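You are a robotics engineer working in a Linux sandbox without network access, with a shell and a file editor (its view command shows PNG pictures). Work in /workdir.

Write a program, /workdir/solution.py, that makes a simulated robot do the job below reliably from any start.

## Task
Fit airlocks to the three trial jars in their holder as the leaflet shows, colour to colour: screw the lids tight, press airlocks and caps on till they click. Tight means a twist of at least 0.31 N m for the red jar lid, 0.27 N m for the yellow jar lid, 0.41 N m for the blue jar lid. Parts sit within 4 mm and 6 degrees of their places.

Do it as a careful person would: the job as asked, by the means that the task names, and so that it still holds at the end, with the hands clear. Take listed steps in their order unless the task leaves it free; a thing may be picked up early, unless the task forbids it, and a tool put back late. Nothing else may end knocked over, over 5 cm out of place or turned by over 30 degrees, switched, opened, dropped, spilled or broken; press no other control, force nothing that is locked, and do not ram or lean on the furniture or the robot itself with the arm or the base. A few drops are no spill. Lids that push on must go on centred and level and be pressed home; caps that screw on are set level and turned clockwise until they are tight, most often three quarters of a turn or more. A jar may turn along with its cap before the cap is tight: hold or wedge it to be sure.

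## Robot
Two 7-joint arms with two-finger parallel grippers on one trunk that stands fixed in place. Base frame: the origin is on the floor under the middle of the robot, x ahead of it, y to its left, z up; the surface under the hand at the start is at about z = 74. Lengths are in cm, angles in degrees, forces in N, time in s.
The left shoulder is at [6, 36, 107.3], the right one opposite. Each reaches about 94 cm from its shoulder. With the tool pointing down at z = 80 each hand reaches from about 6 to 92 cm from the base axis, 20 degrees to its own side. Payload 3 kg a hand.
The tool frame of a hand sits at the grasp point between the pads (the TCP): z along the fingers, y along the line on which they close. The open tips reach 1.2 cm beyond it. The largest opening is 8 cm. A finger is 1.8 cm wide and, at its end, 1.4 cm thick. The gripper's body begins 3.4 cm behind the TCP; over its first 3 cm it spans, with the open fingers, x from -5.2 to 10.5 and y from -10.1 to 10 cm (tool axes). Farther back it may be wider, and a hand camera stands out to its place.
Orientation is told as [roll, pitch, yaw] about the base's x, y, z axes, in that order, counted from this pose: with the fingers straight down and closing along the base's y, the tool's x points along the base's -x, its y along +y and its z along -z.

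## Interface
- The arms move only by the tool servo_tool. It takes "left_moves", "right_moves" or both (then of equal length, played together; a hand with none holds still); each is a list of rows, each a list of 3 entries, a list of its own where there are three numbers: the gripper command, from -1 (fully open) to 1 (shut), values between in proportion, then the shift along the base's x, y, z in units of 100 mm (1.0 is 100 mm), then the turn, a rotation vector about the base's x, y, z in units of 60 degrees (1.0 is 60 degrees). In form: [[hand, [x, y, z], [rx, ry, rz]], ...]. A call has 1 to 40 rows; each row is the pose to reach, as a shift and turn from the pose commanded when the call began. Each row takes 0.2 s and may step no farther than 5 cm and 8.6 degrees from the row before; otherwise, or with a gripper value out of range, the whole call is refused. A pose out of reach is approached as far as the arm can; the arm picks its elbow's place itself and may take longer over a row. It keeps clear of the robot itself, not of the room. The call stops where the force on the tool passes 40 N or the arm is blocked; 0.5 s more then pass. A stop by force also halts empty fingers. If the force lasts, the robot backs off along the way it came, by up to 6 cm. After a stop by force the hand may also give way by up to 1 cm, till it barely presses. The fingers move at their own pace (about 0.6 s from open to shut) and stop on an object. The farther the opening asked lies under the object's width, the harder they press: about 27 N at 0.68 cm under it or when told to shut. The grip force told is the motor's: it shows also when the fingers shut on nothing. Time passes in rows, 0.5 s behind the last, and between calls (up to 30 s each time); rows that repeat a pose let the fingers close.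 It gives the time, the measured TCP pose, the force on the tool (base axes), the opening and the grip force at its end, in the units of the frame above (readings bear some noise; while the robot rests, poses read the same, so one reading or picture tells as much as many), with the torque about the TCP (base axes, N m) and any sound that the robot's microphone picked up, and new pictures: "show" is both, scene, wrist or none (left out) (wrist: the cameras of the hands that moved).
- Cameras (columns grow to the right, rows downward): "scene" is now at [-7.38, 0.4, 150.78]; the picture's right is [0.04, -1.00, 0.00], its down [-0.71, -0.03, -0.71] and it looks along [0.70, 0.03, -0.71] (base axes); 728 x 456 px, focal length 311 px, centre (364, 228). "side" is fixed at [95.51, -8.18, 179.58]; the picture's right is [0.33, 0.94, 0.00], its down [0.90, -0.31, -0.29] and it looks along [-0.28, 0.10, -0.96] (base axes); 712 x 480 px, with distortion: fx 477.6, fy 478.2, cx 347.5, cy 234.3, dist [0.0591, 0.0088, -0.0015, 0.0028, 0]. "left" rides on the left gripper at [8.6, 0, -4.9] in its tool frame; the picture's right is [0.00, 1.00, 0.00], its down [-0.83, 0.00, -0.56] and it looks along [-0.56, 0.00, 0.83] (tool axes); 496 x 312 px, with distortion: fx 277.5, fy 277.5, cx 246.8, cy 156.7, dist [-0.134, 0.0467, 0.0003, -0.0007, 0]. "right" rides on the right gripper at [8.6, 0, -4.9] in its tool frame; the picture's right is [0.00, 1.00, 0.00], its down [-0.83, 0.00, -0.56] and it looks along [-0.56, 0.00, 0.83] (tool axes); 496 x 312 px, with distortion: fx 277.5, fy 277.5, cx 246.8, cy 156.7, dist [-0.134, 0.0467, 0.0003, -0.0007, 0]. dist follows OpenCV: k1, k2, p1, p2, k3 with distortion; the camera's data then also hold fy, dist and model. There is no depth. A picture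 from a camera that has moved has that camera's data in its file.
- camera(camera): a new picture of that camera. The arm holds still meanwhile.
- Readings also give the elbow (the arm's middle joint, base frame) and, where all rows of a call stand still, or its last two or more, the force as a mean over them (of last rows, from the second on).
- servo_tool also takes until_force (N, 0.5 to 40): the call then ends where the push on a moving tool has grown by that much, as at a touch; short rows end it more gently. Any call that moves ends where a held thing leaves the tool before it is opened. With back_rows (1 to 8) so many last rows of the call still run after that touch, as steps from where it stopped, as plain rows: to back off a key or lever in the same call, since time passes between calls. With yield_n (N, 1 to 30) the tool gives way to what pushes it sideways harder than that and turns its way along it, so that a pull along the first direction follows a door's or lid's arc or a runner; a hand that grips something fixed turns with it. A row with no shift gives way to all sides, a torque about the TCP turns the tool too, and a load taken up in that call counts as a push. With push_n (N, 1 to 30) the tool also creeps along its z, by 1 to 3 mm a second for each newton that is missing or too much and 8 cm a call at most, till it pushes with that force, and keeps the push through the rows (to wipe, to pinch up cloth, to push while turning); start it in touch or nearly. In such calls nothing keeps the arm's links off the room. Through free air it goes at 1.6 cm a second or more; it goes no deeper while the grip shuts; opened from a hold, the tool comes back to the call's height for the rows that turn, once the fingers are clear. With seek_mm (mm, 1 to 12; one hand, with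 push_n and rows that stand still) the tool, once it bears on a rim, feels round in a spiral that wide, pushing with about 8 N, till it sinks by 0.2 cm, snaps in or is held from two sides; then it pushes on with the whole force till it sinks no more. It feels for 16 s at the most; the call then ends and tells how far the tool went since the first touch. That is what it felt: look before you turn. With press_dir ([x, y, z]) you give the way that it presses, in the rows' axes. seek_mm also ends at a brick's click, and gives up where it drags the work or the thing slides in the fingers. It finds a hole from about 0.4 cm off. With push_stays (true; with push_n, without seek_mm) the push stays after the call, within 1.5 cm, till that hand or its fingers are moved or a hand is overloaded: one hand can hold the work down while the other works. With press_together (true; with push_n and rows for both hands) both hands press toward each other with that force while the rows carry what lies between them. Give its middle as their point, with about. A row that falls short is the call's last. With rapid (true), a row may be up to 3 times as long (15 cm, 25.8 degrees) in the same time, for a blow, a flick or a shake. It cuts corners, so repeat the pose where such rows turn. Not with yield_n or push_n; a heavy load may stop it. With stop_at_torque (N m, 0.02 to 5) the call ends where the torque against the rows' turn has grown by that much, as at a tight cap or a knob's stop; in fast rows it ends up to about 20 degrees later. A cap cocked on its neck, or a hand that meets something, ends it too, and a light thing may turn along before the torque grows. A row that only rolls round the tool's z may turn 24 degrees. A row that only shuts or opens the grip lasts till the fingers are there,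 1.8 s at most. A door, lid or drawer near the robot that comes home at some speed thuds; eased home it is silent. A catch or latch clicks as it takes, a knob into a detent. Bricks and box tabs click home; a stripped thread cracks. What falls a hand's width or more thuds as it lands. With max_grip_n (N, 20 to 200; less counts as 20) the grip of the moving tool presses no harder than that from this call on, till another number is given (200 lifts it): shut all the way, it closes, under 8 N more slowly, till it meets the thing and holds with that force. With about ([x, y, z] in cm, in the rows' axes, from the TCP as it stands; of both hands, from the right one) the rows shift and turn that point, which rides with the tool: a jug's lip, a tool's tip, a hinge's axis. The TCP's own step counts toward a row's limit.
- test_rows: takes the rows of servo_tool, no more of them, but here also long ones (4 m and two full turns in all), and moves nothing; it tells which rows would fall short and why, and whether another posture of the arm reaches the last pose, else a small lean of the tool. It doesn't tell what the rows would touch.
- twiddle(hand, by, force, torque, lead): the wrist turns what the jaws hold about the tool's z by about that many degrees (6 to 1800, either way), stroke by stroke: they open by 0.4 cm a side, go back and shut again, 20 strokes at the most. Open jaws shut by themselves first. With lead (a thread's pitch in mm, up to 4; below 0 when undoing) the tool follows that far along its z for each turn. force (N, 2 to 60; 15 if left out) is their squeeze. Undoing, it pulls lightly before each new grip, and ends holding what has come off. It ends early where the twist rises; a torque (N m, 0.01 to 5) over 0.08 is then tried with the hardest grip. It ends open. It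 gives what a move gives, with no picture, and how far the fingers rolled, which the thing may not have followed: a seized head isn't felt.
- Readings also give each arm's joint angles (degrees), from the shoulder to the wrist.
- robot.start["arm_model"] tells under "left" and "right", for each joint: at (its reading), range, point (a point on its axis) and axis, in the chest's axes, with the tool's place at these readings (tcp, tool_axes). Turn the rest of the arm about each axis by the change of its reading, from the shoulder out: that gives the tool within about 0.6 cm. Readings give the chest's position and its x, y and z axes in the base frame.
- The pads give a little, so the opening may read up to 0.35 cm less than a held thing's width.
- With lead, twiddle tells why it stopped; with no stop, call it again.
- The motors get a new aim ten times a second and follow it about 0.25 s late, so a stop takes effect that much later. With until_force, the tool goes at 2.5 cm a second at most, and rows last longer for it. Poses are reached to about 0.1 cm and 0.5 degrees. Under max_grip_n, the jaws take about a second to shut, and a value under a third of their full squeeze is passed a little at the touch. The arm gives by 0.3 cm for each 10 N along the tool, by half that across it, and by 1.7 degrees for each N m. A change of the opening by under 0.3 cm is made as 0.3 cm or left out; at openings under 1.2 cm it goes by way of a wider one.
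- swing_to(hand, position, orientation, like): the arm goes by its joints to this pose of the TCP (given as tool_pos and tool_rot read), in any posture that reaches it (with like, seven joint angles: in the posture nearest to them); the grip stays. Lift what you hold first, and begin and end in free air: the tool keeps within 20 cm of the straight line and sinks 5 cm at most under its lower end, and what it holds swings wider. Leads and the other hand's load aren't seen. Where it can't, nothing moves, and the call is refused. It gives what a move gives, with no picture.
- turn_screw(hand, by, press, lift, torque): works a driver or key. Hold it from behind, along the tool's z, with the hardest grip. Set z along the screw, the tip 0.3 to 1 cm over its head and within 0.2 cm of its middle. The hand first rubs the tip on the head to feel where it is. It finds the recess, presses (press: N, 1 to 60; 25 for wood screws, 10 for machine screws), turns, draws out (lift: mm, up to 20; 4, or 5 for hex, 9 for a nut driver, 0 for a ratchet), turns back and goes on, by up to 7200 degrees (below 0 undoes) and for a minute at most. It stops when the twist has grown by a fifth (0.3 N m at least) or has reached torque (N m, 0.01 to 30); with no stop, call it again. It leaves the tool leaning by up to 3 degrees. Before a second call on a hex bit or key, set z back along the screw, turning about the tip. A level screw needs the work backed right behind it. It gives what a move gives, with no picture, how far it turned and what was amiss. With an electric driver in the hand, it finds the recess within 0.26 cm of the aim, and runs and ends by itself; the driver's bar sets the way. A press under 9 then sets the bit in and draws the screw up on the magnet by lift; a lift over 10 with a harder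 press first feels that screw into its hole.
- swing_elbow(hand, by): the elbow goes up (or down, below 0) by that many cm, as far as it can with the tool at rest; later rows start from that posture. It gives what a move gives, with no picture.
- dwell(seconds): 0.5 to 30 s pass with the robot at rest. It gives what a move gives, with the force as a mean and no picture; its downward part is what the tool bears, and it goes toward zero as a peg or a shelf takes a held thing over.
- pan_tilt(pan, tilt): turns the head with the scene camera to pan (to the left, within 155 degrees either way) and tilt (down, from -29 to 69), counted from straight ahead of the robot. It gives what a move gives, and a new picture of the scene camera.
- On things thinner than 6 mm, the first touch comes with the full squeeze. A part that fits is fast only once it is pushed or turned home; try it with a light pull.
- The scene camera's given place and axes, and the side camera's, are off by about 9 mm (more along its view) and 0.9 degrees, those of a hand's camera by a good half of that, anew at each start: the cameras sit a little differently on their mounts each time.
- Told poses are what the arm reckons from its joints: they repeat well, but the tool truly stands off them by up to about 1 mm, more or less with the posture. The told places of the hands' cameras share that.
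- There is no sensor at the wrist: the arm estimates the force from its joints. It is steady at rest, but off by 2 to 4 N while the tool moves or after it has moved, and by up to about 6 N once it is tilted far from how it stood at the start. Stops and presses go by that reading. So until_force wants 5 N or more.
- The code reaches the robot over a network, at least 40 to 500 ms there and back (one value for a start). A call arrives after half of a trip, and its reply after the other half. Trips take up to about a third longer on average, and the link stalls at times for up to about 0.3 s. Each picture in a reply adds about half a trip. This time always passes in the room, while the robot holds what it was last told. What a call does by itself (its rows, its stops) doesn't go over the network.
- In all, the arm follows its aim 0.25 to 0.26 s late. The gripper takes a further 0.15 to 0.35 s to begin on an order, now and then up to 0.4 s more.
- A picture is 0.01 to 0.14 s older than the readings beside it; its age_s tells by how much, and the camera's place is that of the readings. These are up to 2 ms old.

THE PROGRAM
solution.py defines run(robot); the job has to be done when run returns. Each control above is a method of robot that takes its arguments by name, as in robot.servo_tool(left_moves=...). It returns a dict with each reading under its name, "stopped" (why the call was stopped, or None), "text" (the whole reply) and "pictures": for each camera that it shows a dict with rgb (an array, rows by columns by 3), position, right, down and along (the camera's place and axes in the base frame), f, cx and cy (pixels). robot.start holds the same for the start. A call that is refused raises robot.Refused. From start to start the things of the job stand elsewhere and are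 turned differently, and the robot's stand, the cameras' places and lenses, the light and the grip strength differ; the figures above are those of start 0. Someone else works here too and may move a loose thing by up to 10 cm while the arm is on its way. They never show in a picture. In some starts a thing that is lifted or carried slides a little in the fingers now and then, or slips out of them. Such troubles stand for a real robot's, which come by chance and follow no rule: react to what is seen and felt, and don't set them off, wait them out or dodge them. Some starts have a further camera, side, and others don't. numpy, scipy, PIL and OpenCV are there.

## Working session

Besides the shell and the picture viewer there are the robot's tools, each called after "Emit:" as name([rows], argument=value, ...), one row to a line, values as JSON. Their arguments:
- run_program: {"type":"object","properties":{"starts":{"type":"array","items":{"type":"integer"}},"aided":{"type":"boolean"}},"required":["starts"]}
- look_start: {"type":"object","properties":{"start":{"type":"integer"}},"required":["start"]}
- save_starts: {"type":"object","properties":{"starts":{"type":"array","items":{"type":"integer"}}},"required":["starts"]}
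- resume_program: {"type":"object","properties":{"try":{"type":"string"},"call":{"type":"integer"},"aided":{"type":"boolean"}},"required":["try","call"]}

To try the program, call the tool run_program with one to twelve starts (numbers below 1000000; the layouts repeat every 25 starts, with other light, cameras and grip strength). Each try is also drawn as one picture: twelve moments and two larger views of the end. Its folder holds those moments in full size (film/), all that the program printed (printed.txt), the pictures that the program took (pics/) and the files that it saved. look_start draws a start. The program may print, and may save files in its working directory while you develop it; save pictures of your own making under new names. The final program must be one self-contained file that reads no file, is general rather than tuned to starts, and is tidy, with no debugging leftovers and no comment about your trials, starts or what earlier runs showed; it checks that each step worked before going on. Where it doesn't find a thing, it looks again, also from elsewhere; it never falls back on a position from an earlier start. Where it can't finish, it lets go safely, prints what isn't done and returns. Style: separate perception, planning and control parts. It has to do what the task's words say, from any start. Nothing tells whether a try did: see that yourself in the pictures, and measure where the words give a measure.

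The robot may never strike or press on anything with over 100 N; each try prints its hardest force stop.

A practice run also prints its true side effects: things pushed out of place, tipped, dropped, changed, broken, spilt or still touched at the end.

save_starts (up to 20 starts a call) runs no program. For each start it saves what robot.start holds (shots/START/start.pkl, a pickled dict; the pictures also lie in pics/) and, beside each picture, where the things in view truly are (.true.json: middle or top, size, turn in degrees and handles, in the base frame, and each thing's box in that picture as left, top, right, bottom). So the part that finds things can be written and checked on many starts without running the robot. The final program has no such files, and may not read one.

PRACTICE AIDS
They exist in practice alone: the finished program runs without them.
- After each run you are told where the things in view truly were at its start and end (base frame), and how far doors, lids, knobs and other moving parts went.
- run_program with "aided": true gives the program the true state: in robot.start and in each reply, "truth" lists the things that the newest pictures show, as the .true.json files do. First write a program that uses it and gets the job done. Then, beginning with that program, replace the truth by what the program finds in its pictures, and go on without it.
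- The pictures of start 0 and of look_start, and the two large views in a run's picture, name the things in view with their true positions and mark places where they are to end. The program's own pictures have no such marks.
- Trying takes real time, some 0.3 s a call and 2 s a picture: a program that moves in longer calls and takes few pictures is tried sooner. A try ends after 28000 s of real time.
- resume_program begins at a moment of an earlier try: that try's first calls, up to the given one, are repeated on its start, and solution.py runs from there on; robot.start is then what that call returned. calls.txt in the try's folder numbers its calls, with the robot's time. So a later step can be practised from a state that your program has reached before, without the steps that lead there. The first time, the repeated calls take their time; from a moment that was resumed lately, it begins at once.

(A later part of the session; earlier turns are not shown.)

```bash
cd /workdir && grep -n "PRINT the blue airlock" -B9 -A16 runs/023_start127/dev.txt | cut -c1-210 | grep -v "white float r\| cap r0" | head -70; echo; grep -n "PRINT the yellow airlock" -B8 -A22 runs/023_start175/dev.txt | cut -c1-210; grep -h "MOVE off\|REFUSED\|posture differs\|stopped" runs/023_*/dev.txt | cut -c1-200
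```

```text
159-[312 557s w1131]  base v53 red/2 r0.88 [65.08 10.79] moved [0.06 0.11] ERR[0.18 0.09]
160-[314 560s w1139]   feel 7 short 0.53 [65.02 10.7  92.11] F [ 3.4 -1.7  1.8] red airlock r0.55 at [65.02 10.7  89.82] t0.2 ERR[0.02 0.   0.02] t0
161-[315 564s w1151] heard snap
162-[315 564s w1151]   feel 22 short 1.50 [65.1  10.67 92.01] F [ 3.3 -1.8  2. ] red airlock r0.55 at [65.1  10.67 89.72] t0.2 ERR[ 0.   -0.03  0.12] t1
163-[318 568s w1156]  fitted v54+0 red airlock r0.48 at [64.98 10.67 89.61] t0.1 ERR[ 0.08 -0.03  0.01] t0 moved [-0.1  -0.11  0.01]
164-[318 568s w1156]  base v54 red/3 r0.50 [65.1  10.81] moved [0.02 0.03] ERR[0.2  0.11]
165-[318 568s w1159] PLAN 2.6s blue airlock -> None right cost 1.07 open 4.9 w3.3 off [ 0.3  0.  -0.8] slant 110 lean 8
166-[321 576s w1167]  way 0.0s free 3.0 n2
167-[325 584s w1178]  rest v55 blue airlock r0.66 at [82.68 -5.13 76.57] t106.8 ERR[-0.02 -0.03  0.07] t104 moved [0.22 2.66 0.  ] 1
168:[325 584s w1178] PRINT the blue airlock isn't where it was
169-[336 605s w1205] find_parts 1s v56..59 1/1 
170-      blue airlock r0.64 at [82.77 -5.12 76.52] t106.5 ERR[ 0.07 -0.02  0.02] t104
171-[336 605s w1216] PLAN 11.0s yellow airlock -> None right cost 3.10 open 8.0 w6.5 off [0.5 0.  1.1] slant 113 lean 27
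172-[340 628s w1242]  rest v60 yellow airlock r0.77 at [ 81.3  -25.29  76.65] t90.0 ERR[-0.1   0.01  0.05] t90 moved [ 0.06 -0.02  0.  ] 2
173-[342 631s w1245]   feel 10 short 0.08 [ 81.87 -24.31  77.06] F [-2.5  1.2  0.3] None
174-[343 633s w1248]   shut 6.30/6.50 F29.3
175-[345 635s w1252]  held v61 yellow airlock r0.68 at [ 81.34 -25.3   79.63] t90.2 ERR[-0.06  0.    0.03] t90 moved [0.06 0.   0.06] 0.4 w6.3
176-[345 635s w1253]  way 0.1s free 3.0 n2
177-[350 647s w1274]   feel 6 short 0.44 [ 48.   -26.83  76.1 ] F [-1.7  0.9  0.3] yellow airlock r0.68 at [ 49.04 -26.9   75.6 ] t90.1 ERR[-0.06 -0.   -0.  ] t90
178-[352 649s w1278] PLAN 0.3s yellow airlock -> yellow right cost 0.81 open 4.9 w3.3 off [0.  0.  2.4] slant 60 lean 30
179-[357 658s w1289]  rest v62 yellow airlock r0.83 at [ 48.83 -31.61  75.65] t90.0 ERR[-0.07 -0.01 -0.05] t90 moved [-0.2  -4.71  0.  ] 2
180-[357 658s w1290] PLAN 0.3s yellow airlock -> yellow right cost 0.98 open 4.9 w3.3 off [0. 0. 1.] slant 60 lean 30
181-[361 663s w1295]  rest v63 yellow airlock r0.69 at [ 48.81 -31.6   75.65] t90.0 ERR[-0.09  0.   -0.05] t90 moved [-0.02  0.01 -0.  ] 0
182-[363 666s w1297]   feel 10 short 0.05 [ 47.77 -31.58  75.63] F [-0.2  2.1  1.9] None
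183-[364 667s w1300]   shut 3.23/3.30 F29.1
184-[365 668s w1301]  way 0.1s free 3.0 n2
--
206-[418 783s w1475]  hollow v82 end-1 0.54 std 0.19 d15
208-[422 789s w1483]  hollow v83 end-1 0.52 std 0.30 d15
209-[422 789s w1484] PLAN 1.4s blue airlock -> blue left cost 0.00 open 4.9 w3.3 off [0.  0.  2.4] slant 30 lean 15
210-[424 796s w1491]  way 0.1s free 2.7 n2
211-[428 802s w1499]  rest v84 blue airlock r0.42 at [67.14 -4.69 90.29] t15.3 ERR[-15.56   0.41  13.79] t104 moved [2.18 3.69 0.  ] 3
212:[428 802s w1499] PRINT the blue airlock isn't where it was
213-[437 823s w1526]  fitted v85+3 blue lid r0.89 at [64.98 -8.61 86.58] t0.1 ERR[ 0.08 -0.01 -0.02] t0 moved [ 0.07  0.06 -0.02]
214-[437 823s w1526]  review blue airlock r0.26 at [64.58 -8.54 91.39] t24.1 ERR[-18.12  -3.44  14.89] t104
215-[437 823s w1527] find_parts 0s v85..88 1/1 
216-      blue airlock r0.68 at [82.8  -5.12 76.58] t105.4 ERR[ 0.1  -0.02  0.08] t104
217-[437 823s w1527] PLAN 0.3s yellow airlock -> yellow right cost 0.47 open 4.9 w3.3 off [0.  0.  2.4] slant 70 lean 20
218-[438 825s w1529]  way 0.0s free 3.0 n2
219-[443 834s w1540]  rest v89 yellow airlock r0.73 at [ 57.38 -23.28  76.65] t90.0 ERR[-0.02  0.22 -0.05] t90 moved [0.05 0.19 0.  ] 0
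220-[445 836s w1543]   feel 10 short 0.04 [ 57.67 -20.91  76.62] F [-3.   0.7 -0.3] None
221-[446 838s w1545]   shut 3.17/3.30 F28.6
222-[451 847s w1563]  held v90 yellow airlock r0.52 at [65.07  0.89 93.95] t0.5 ERR[-0.03 -0.01  0.25] t0 moved [ 0.01 -0.03 -0.  ] 0.7 w3.17
223-[451 847s w1563]  base v90 yellow/2 r0.84 [65.04  0.88] moved [-0.09  0.01] ERR[ 0.04 -0.02]
224-[453 850s w1572]   feel 7 short 0.66 [65.    0.96 92.31] F [-2.6  1.5  2. ] yellow airlock r0.52 at [65.05  0.92 89.96] t0.1 ERR[-0.05  0.02  0.16] t1
225-[454 854s w1582] heard snap
226-[454 854s w1582]   feel 22 short 1.48 [65.02  1.02 92.19] F [-2.6  2.   1.9] yellow airlock r0.52 at [65.07  0.97 89.84] t0.2 ERR[-0.03  0.07  0.14] t1
227-[457 857s w1588]  fitted v91+0 yellow airlock r0.60 at [64.99  0.85 89.61] t0.0 ERR[ 0.09 -0.05  0.01] t0 moved [-0.05 -0.03  0.01]
228-[457 857s w1588]  base v91 yellow/3 r0.54 [65.03  0.84] moved [-0.02 -0.04] ERR[ 0.13 -0.06]

184-[363 692s w1337] REFUSED swing_to was refused: it found no way there; nothing moved {'position': array([ 48.,  25., 106.]), 'like': array([ 65.,  29., -18.,  86.,  41.,  57., 106.])} right [-3.9, 52.5, 17.9
185-[374 713s w1365]   feel 6 short 0.46 [48.12 25.23 77.17] F [0.4 0.5 0.5] yellow airlock r0.64 at [48.98 25.   75.61] t90.2 ERR[-0.02 -0.1   0.01] t89
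186-[376 716s w1369] PLAN 1.0s yellow airlock -> yellow right cost 1.15 open 4.9 w3.3 off [0. 0. 1.] slant 80 lean 10
187-[381 727s w1378]  rest v62 yellow airlock r0.71 at [48.92 25.2  75.65] t90.0 ERR[0.02 0.1  0.05] t90 moved [-0.06  0.2   0.  ] 2
188-[383 731s w1380]   feel 10 short 0.05 [47.97 25.17 75.67] F [0.3 1.1 0.5] None
189-[384 732s w1382]   shut 3.16/3.30 F27.9
190-[385 733s w1386]  way 0.2s free 2.8 n2
191-[386 734s w1387] stopped servo_tool stopped in row 1 (right hand): the held thing left the tool; the commanded pose is now the measured one
192:[386 734s w1387] PRINT the yellow airlock slipped out of the right hand
193-[397 755s w1414] find_parts 1s v63..66 1/1 
194-      yellow airlock r0.75 at [48.28 25.26 75.65] t90.0 ERR[0.08 0.06 0.05] t90
195-[397 755s w1415] PLAN 1.0s yellow airlock -> yellow left cost 1.60 open 4.9 w3.3 off [0.6 0.  2.4] slant 90 lean 8
196-[398 758s w1419]  way 0.0s free 3.0 n2
197-[403 768s w1433]  rest v67 yellow airlock r0.66 at [48.19 25.11 75.65] t90.0 ERR[-0.01 -0.09  0.05] t90 moved [-0.09 -0.16 -0.  ] 0
198-[405 772s w1436]   feel 10 short 0.04 [45.76 24.92 76.27] F [ 1.   0.7 -0.7] None
199-[406 773s w1439]   shut 3.20/3.30 F28.2
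200-[408 777s w1448] REFUSED swing_to was refused: it found no way there; nothing moved {'position': array([ 64.,   6., 106.]), 'like': array([  92.,   24.,  -59.,  124., -120.,   48., -203.])} left [-20.3, -28
201-[414 788s w1468]  held v68 yellow airlock r0.66 at [64.96  5.92 93.83] t0.8 ERR[-0.04  0.02  0.03] t1 moved [ 0.03 -0.04 -0.01] 0.6 w3.2
202-[416 792s w1478]   feel 7 short 0.51 [64.36  5.86 92.27] F [0.2 1.6 2.5] yellow airlock r0.66 at [64.98  5.91 89.81] t0.3 ERR[-0.02  0.01  0.01] t0
203-[417 796s w1489] heard snap
204-[417 796s w1489]   feel 22 short 1.41 [64.49  5.83 92.07] F [2.2 0.4 3.7] yellow airlock r0.66 at [65.13  5.89 89.61] t0.5 ERR[ 0.13 -0.01 -0.09] t1
205-[420 799s w1494]  fitted v69+0 yellow airlock r0.54 at [64.88  5.94 89.61] t0.1 ERR[-0.02 -0.06  0.01] t0 moved [-0.12 -0.    0.01]
206-[420 799s w1494]  base v69 yellow/3 r0.51 [64.98  5.95] moved [-0.02  0.01] ERR[ 0.08 -0.05]
207-[420 799s w1498] PLAN 4.5s white float -> blue right cost 1.64 open 3.7 w2.1 off [0.4 0.  1.7] slant 90 lean 0
208-[421 806s w1505]  way 0.3s free 3.0 n4
209-[429 822s w1524]  rest v70 white float r0.77 at [ 63.09 -21.03  76.05] t90.0 ERR[ 0.09  0.07 -0.05] t90 moved [ 0.03 -0.07 -0.  ] 0
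210-[429 822s w1524]  hollow v70 end-1 0.77 std 0.37 d12
211-[431 825s w1527]   feel 10 short 0.07 [ 61.34 -21.05  76.49] F [ 0.   1.1 -0.5] None
212-[432 826s w1530]   shut 2.01/2.10 F28.1
213-[437 835s w1549]  held v71 white float r0.58 at [65.02 -3.41 97.71] t0.2 ERR[ 0.12 -0.01  0.01] t0 moved [-0.   -0.04 -0.02] 0.3 w2.01
214-[439 838s w1557]   feel 7 short 0.11 [65.15 -3.65 94.92] F [ 1.3 -0.3 -1.6] white float r0.58 at [64.92 -3.28 93.17] t0.2 ERR[ 0.12  0.02 -0.03] t0
[90 198s w353] REFUSED swing_to was refused: it found no way there; nothing moved {'position': array([ 53., -17., 102.]), 'like': array([44., 46., -0., 56., 14., 93., 43.])} left [-17.7, 45.5, 19.9, 6
[170 352s w667]   MOVE off [-0.1   0.17 -0.46] let_go [-0.8  1.4  1. ]
[375 728s w1343] REFUSED swing_to was refused: it found no way there; nothing moved {'position': array([ 65.,   1., 102.]), 'like': array([   8.,   44.,    9.,   79.,   68.,   93., -124.])} right [9.0
[164 288s w573]   MOVE off [-0.12  0.14 -0.47] let_go [ 1.8 -0.9 -0.7]
[188 333s w673]   MOVE off [-0.02  0.12 -0.49] let_go [ 2.4 -0.8 -1.6]
[212 377s w775]   MOVE off [-0.09 -0.13 -0.41] let_go [ 1.6  0.3 -1.6]
[366 670s w1305] REFUSED swing_to was refused: it found no way there; nothing moved {'position': array([ 56., -15.,  98.]), 'like': array([-24.,   1.,  47., 138., -65.,  26., -36.])} right [-74.7, -25
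[368 674s w1313] REFUSED swing_to was refused: it found no way there; nothing moved {'position': array([65.,  1., 98.]), 'like': array([  14.,   51.,    6.,   63.,   48.,   97., -123.])} right [-89.1,
[483 903s w1667] REFUSED swing_to was refused: it found no way there; nothing moved {'position': array([ 56., -18.,  98.]), 'like': array([-24.,  -2.,  46., 140., -60.,  29., -44.])} right [-67.5, -28
[485 907s w1676] REFUSED swing_to was refused: it found no way there; nothing moved {'position': array([65., -9., 98.]), 'like': array([   8.,   45.,    4.,   73.,   45.,  101., -131.])} right [-91.2,
[127 273s w484]   MOVE off [-0.1   0.06 -0.42] let_go [-1.1 -0.5  0.1]
[151 324s w600]   MOVE off [-0.01  0.13 -0.42] let_go [-1.  -0.6  0.7]
[177 380s w708]   MOVE off [ 0.01 -0.04 -0.4 ] let_go [ 0.6  0.9 -0.8]
[140 312s w604]   MOVE off [-0.13  0.08 -0.53] let_go [ 1.1  0.6 -0.8]
[164 364s w726]   MOVE off [-0.16  0.13 -0.42] let_go [1.2 0.  0.6]
[189 419s w839]   MOVE off [-0.12  0.14 -0.44] let_go [ 1.8  0.5 -1.6]
[141 313s w732]   MOVE off [-0.02  0.34 -0.65] let_go [-1.6  0.9 -1. ]
[165 364s w844]   MOVE off [-0.12  0.06 -0.45] let_go [0.1 2.  0.1]
[190 415s w941]   MOVE off [-0.18  0.07 -0.48] let_go [-0.7  2.8  0. ]
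[344 721s w1478] REFUSED swing_to was refused: it found no way there; nothing moved {'position': array([ 60.,  -4., 114.]), 'like': array([   5.,   46.,   11.,   65.,   67.,  125., -115.])} right [11.
[174 370s w740]   MOVE off [-0.15 -0.09 -0.42] let_go [ 0.9  1.  -1.1]
[198 420s w851]   MOVE off [ 0.    0.06 -0.49] let_go [ 1.2  0.6 -1.1]
[222 460s w947]   MOVE off [-0.24 -0.3  -0.3 ] tighten [-0.4 -0.5 -0.5]
[262 527s w1093]   MOVE off [-0.14  0.42 -0.06] tighten [ 0.7  0.2 -0.9]
[138 271s w710]   MOVE off [-0.01 -0.03 -0.45] let_go [-0.4  0.4 -1.1]
[163 316s w813]   MOVE off [-0.12  0.19 -0.43] let_go [-0.7 -0.1  0.1]
[187 361s w906]   MOVE off [-0.03  0.12 -0.44] let_go [-1.3 -1.4  0.3]
[156 305s w681]   MOVE off [ 0.    0.23 -0.47] let_go [ 0.2  0.4 -0.3]
[205 398s w861]   MOVE off [ 0.06  0.05 -0.47] let_go [-0.3 -1.5 -1. ]
[84 178s w339] REFUSED swing_to was refused: it found no way there; nothing moved {'position': array([65.,  1., 98.]), 'like': array([  19.,   59.,    5.,   43.,   28.,  111., -133.])} left [-21.2, 54
[155 295s w601]   MOVE off [-0.04  0.07 -0.49] let_go [ 0.9 -0.3 -0.8]
[179 340s w701]   MOVE off [-0.04  0.11 -0.4 ] let_go [ 1.5  0.4 -0.5]
[203 386s w794]   MOVE off [-0.15 -0.03 -0.39] let_go [ 1.   0.2 -1. ]
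[281 509s w1034] REFUSED swing_to was refused: it found no way there; nothing moved {'position': array([ 65.,  -8., 114.]), 'like': array([  14.,   50.,   11.,   55.,   68.,  101., -107.])} left [27.5
[325 600s w1198] REFUSED swing_to was refused: it found no way there; nothing moved {'position': array([62., 27., 98.]), 'like': array([ 53.,  51., -14.,  65.,  51.,  47.,  99.])} right [10.8, 48.5, -
[181 380s w737]   MOVE off [-0.11  0.07 -0.56] let_go [-0.7 -0.9 -0.6]
[205 427s w841]   MOVE off [-0.12  0.09 -0.47] let_go [1.  0.  0.5]
[229 474s w944]   MOVE off [-0.17  0.12 -0.49] let_go [ 0.1 -0.3  0.2]
[276 548s w1085] REFUSED swing_to was refused: it found no way there; nothing moved {'position': array([55., -4., 90.]), 'like': array([  68.,   32.,  -16.,  124., -121.,   70.,  -16.])} left [-12.9, 
[363 692s w1337] REFUSED swing_to was refused: it found no way there; nothing moved {'position': array([ 48.,  25., 106.]), 'like': array([ 65.,  29., -18.,  86.,  41.,  57., 106.])} right [-3.9, 52.5
[386 734s w1387] stopped servo_tool stopped in row 1 (right hand): the held thing left the tool; the commanded pose is now the measured one
[408 777s w1448] REFUSED swing_to was refused: it found no way there; nothing moved {'position': array([ 64.,   6., 106.]), 'like': array([  92.,   24.,  -59.,  124., -120.,   48., -203.])} left [-20.
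```

```bash
cd /workdir && sed -n 183,212p runs/023_start127/dev.txt | cut -c1-260; grep -h "REFUSED" runs/02[23]_*/dev.txt | sed 's/.*nothing moved//; s/array//g; s/  */ /g' | cut -c1-230
```

```text
[364 667s w1300]   shut 3.23/3.30 F29.1
[365 668s w1301]  way 0.1s free 3.0 n2
[366 670s w1305] REFUSED swing_to was refused: it found no way there; nothing moved {'position': array([ 56., -15.,  98.]), 'like': array([-24.,   1.,  47., 138., -65.,  26., -36.])} right [-74.7, -25.0, 65.1, 144.8, -117.8, -28.0, -56.1] [35.98, 55.98, 107.98
[368 674s w1313] REFUSED swing_to was refused: it found no way there; nothing moved {'position': array([65.,  1., 98.]), 'like': array([  14.,   51.,    6.,   63.,   48.,   97., -123.])} right [-89.1, -44.6, 100.4, 110.9, -142.7, -32.4, 64.0] [35.95, 55.98, 10
[371 680s w1324] PRINT the right hand fell short: None
[373 701s w1358]   feel 6 short 22.86 [68.18 -9.79 96.86] F [-3.1  3.  -1.4] yellow airlock r0.68 at [ 68.69 -10.7   96.8 ] t86.5 ERR[-0.11  0.1  -0.  ] t87
[374 702s w1361] heard thud
[374 702s w1361]  way 0.1s free 3.0 n2
[415 772s w1453]  fitted v64+17 red lid r0.68 at [64.96 10.67 86.58] t0.1 ERR[ 0.06 -0.03 -0.02] t0 moved [-0.13 -0.08 -0.02]
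[415 772s w1454]  review white float r0.34 at [64.97 10.85 92.24] t16.4 ERR[-18.13  29.55  16.64] t0
[415 772s w1454]  fitted v64+17 yellow lid r0.92 at [64.98  0.93 86.58] t0.1 ERR[-0.02  0.03 -0.02] t0 moved [-0.15  0.06 -0.02]
[415 772s w1455]  review yellow airlock r0.25 at [65.23  1.18 89.74] t18.4 ERR[ 7.83 24.68 13.04] t90
[415 772s w1455]  fitted v64+17 blue lid r0.89 at [64.91 -8.61 86.58] t0.1 ERR[ 0.01 -0.01 -0.02] t0 moved [ 0.    0.06 -0.02]
[415 772s w1455]  review blue airlock r0.35 at [64.95 -8.38 90.29] t15.3 ERR[-17.75  -3.28  13.79] t104
[415 772s w1463] find_parts 4s v64..81 7/7 
      yellow cap r0.90 at [ 67.27 -39.93  74.6 ] t0.0 ERR[-0.03  0.07  0.  ] t0 
      red cap r0.89 at [49.05 20.04 74.6 ] t0.0 ERR[ 0.05  0.04 -0.  ] t0 
      blue cap r0.85 at [ 60.81 -17.57  75.6 ] t0.0 ERR[0.01 0.03 0.  ] t0 
      yellow airlock r0.61 at [ 57.33 -23.47  76.65] t90.0 ERR[-0.07  0.03 -0.05] t90 
      white float r0.85 at [ 70.46 -26.45  76.05] t90.0 ERR[-0.04  0.05 -0.05] t90 
      white float r0.77 at [ 83.34 -34.12  75.05] t90.0 ERR[-0.06  0.08  0.05] t90 
      white float r0.75 at [ 83.1  -18.66  75.65] t0.0 ERR[-0.    0.04  0.05] t0
[418 783s w1475]  rest v82 white float r0.79 at [ 70.44 -26.48  76.05] t90.0 ERR[-0.06  0.02 -0.05] t90 moved [-0.02 -0.03 -0.  ] 0
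[418 783s w1475]  hollow v82 end-1 0.54 std 0.19 d15
[422 789s w1483]  rest v83 white float r0.74 at [ 83.37 -34.12  75.05] t90.0 ERR[-0.03  0.08  0.05] t90 moved [ 0.02 -0.   -0.  ] 1
[422 789s w1483]  hollow v83 end-1 0.52 std 0.30 d15
[422 789s w1484] PLAN 1.4s blue airlock -> blue left cost 0.00 open 4.9 w3.3 off [0.  0.  2.4] slant 30 lean 15
[424 796s w1491]  way 0.1s free 2.7 n2
[428 802s w1499]  rest v84 blue airlock r0.42 at [67.14 -4.69 90.29] t15.3 ERR[-15.56   0.41  13.79] t104 moved [2.18 3.69 0.  ] 3
[428 802s w1499] PRINT the blue airlock isn't where it was
 {'position': ([ 65., -19., 106.]), 'like': ([ -7., 47., 7., 73., 64., 122., -125.])} right [-3.5, 60.1, 0.1, 37.9, -0.1, 82.0, -6.8] [35.96, 56.02, 107.99] [85.33, -40.85, 98.07]
 {'position': ([ 65., 1., 102.]), 'like': ([ 33., 24., 0., 96., -7., 52., -143.])} right [32.2, 63.2, -22.8, 36.0, 30.0, 80.2, 107.5] [36.0, 55.97, 107.96] [78.79, -0.22, 97.91]
 {'position': ([ 65., -14., 98.]), 'like': ([ -2., 44., 5., 84., 62., 103., -133.])} right [12.3, 45.1, -1.1, 63.6, 9.5, 76.6, 55.9] [35.99, 56.0, 108.01] [78.09, -18.44, 98.03]
 {'position': ([65., 1., 98.]), 'like': ([ 19., 58., 5., 44., 28., 110., -133.])} left [-21.1, 54.2, 3.8, 53.7, 39.9, 88.9, 54.8] [79.92, 46.81, 98.07] [36.0, -55.99, 107.99]
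 {'position': ([ 65., -9., 114.]), 'like': ([ 15., 50., 10., 55., 69., 101., -106.])} left [26.5, 48.2, -1.0, 43.4, -7.0, 81.9, -130.4] [77.9, 3.8, 110.05] [35.97, -55.99, 107.96]
 {'position': ([62., 27., 98.]), 'like': ([ 53., 50., -13., 66., 51., 47., 99.])} right [10.5, 48.4, 0.0, 58.8, -0.1, 72.8, -160.9] [36.0, 56.02, 108.02] [81.75, -21.92, 97.95]
 {'position': ([56., 15., 98.]), 'like': ([ -5., 1., 32., 136., -54., 35., -50.])} left [-147.9, 26.3, 137.9, 165.4, -61.3, 10.4, -138.0] [46.57, 33.44, 98.04] [36.01, -56.01, 108.04]
 {'position': ([ 53., -17., 102.]), 'like': ([44., 46., -0., 56., 14., 93., 43.])} left [-17.7, 45.5, 19.9, 66.5, -16.0, 50.8, -178.2] [87.63, 42.52, 101.98] [36.0, -55.95, 108.05]
 {'position': ([ 65., 1., 102.]), 'like': ([ 8., 44., 9., 79., 68., 93., -124.])} right [9.0, 17.9, -3.5, 102.7, 13.4, 59.3, 87.2] [36.01, 55.98, 107.94] [69.23, -26.68, 102.01]
 {'position': ([ 56., -15., 98.]), 'like': ([-24., 1., 47., 138., -65., 26., -36.])} right [-74.7, -25.0, 65.1, 144.8, -117.8, -28.0, -56.1] [35.98, 55.98, 107.98] [47.84, -31.58, 98.01]
 {'position': ([65., 1., 98.]), 'like': ([ 14., 51., 6., 63., 48., 97., -123.])} right [-89.1, -44.6, 100.4, 110.9, -142.7, -32.4, 64.0] [35.95, 55.98, 108.01] [56.48, -15.34, 97.92]
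 {'position': ([ 56., -18., 98.]), 'like': ([-24., -2., 46., 140., -60., 29., -44.])} right [-67.5, -28.9, 64.6, 145.9, -117.4, -28.9, -51.5] [36.0, 56.02, 108.01] [46.42, -27.09, 98.07]
 {'position': ([65., -9., 98.]), 'like': ([ 8., 45., 4., 73., 45., 101., -131.])} right [-91.2, -39.6, 107.1, 110.0, -163.7, -32.6, 78.6] [36.01, 56.01, 108.01] [55.5, -17.93, 98.11]
 {'position': ([ 60., -4., 114.]), 'like': ([ 5., 46., 11., 65., 67., 125., -115.])} right [11.6, 53.8, -2.4, 32.1, 9.7, 92.5, 13.0] [35.99, 56.04, 107.99] [81.57, -18.72, 109.98]
 {'position': ([65., 1., 98.]), 'like': ([ 19., 59., 5., 43., 28., 111., -133.])} left [-21.2, 54.2, 3.8, 53.6, 39.4, 88.7, 55.4] [79.95, 47.08, 98.03] [36.03, -56.0, 108.03]
 {'position': ([ 65., -8., 114.]), 'like': ([ 14., 50., 11., 55., 68., 101., -107.])} left [27.5, 52.7, 1.1, 40.1, -13.2, 86.9, -129.0] [76.81, 3.36, 106.05] [36.0, -56.03, 108.02]
 {'position': ([62., 27., 98.]), 'like': ([ 53., 51., -14., 65., 51., 47., 99.])} right [10.8, 48.5, -0.5, 58.6, 0.4, 73.4, -161.1] [35.96, 56.04, 108.0] [81.6, -21.93, 97.93]
 {'position': ([55., -4., 90.]), 'like': ([ 68., 32., -16., 124., -121., 70., -16.])} left [-12.9, -36.1, -18.8, 149.8, -12.1, 65.2, -23.4] [36.01, 56.03, 108.05] [64.95, -3.6, 93.06]
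 {'position': ([ 48., 25., 106.]), 'like': ([ 65., 29., -18., 86., 41., 57., 106.])} right [-3.9, 52.5, 17.9, 57.1, -16.3, 32.4, -177.7] [36.0, 56.0, 107.99] [94.2, -25.57, 106.02]
 {'position': ([ 64., 6., 106.]), 'like': ([ 92., 24., -59., 124., -120., 48., -203.])} left [-20.3, -28.5, 34.4, 137.8, 9.5, 68.7, -170.6] [45.78, 24.91, 110.0] [36.0, -55.98, 107.98]
```

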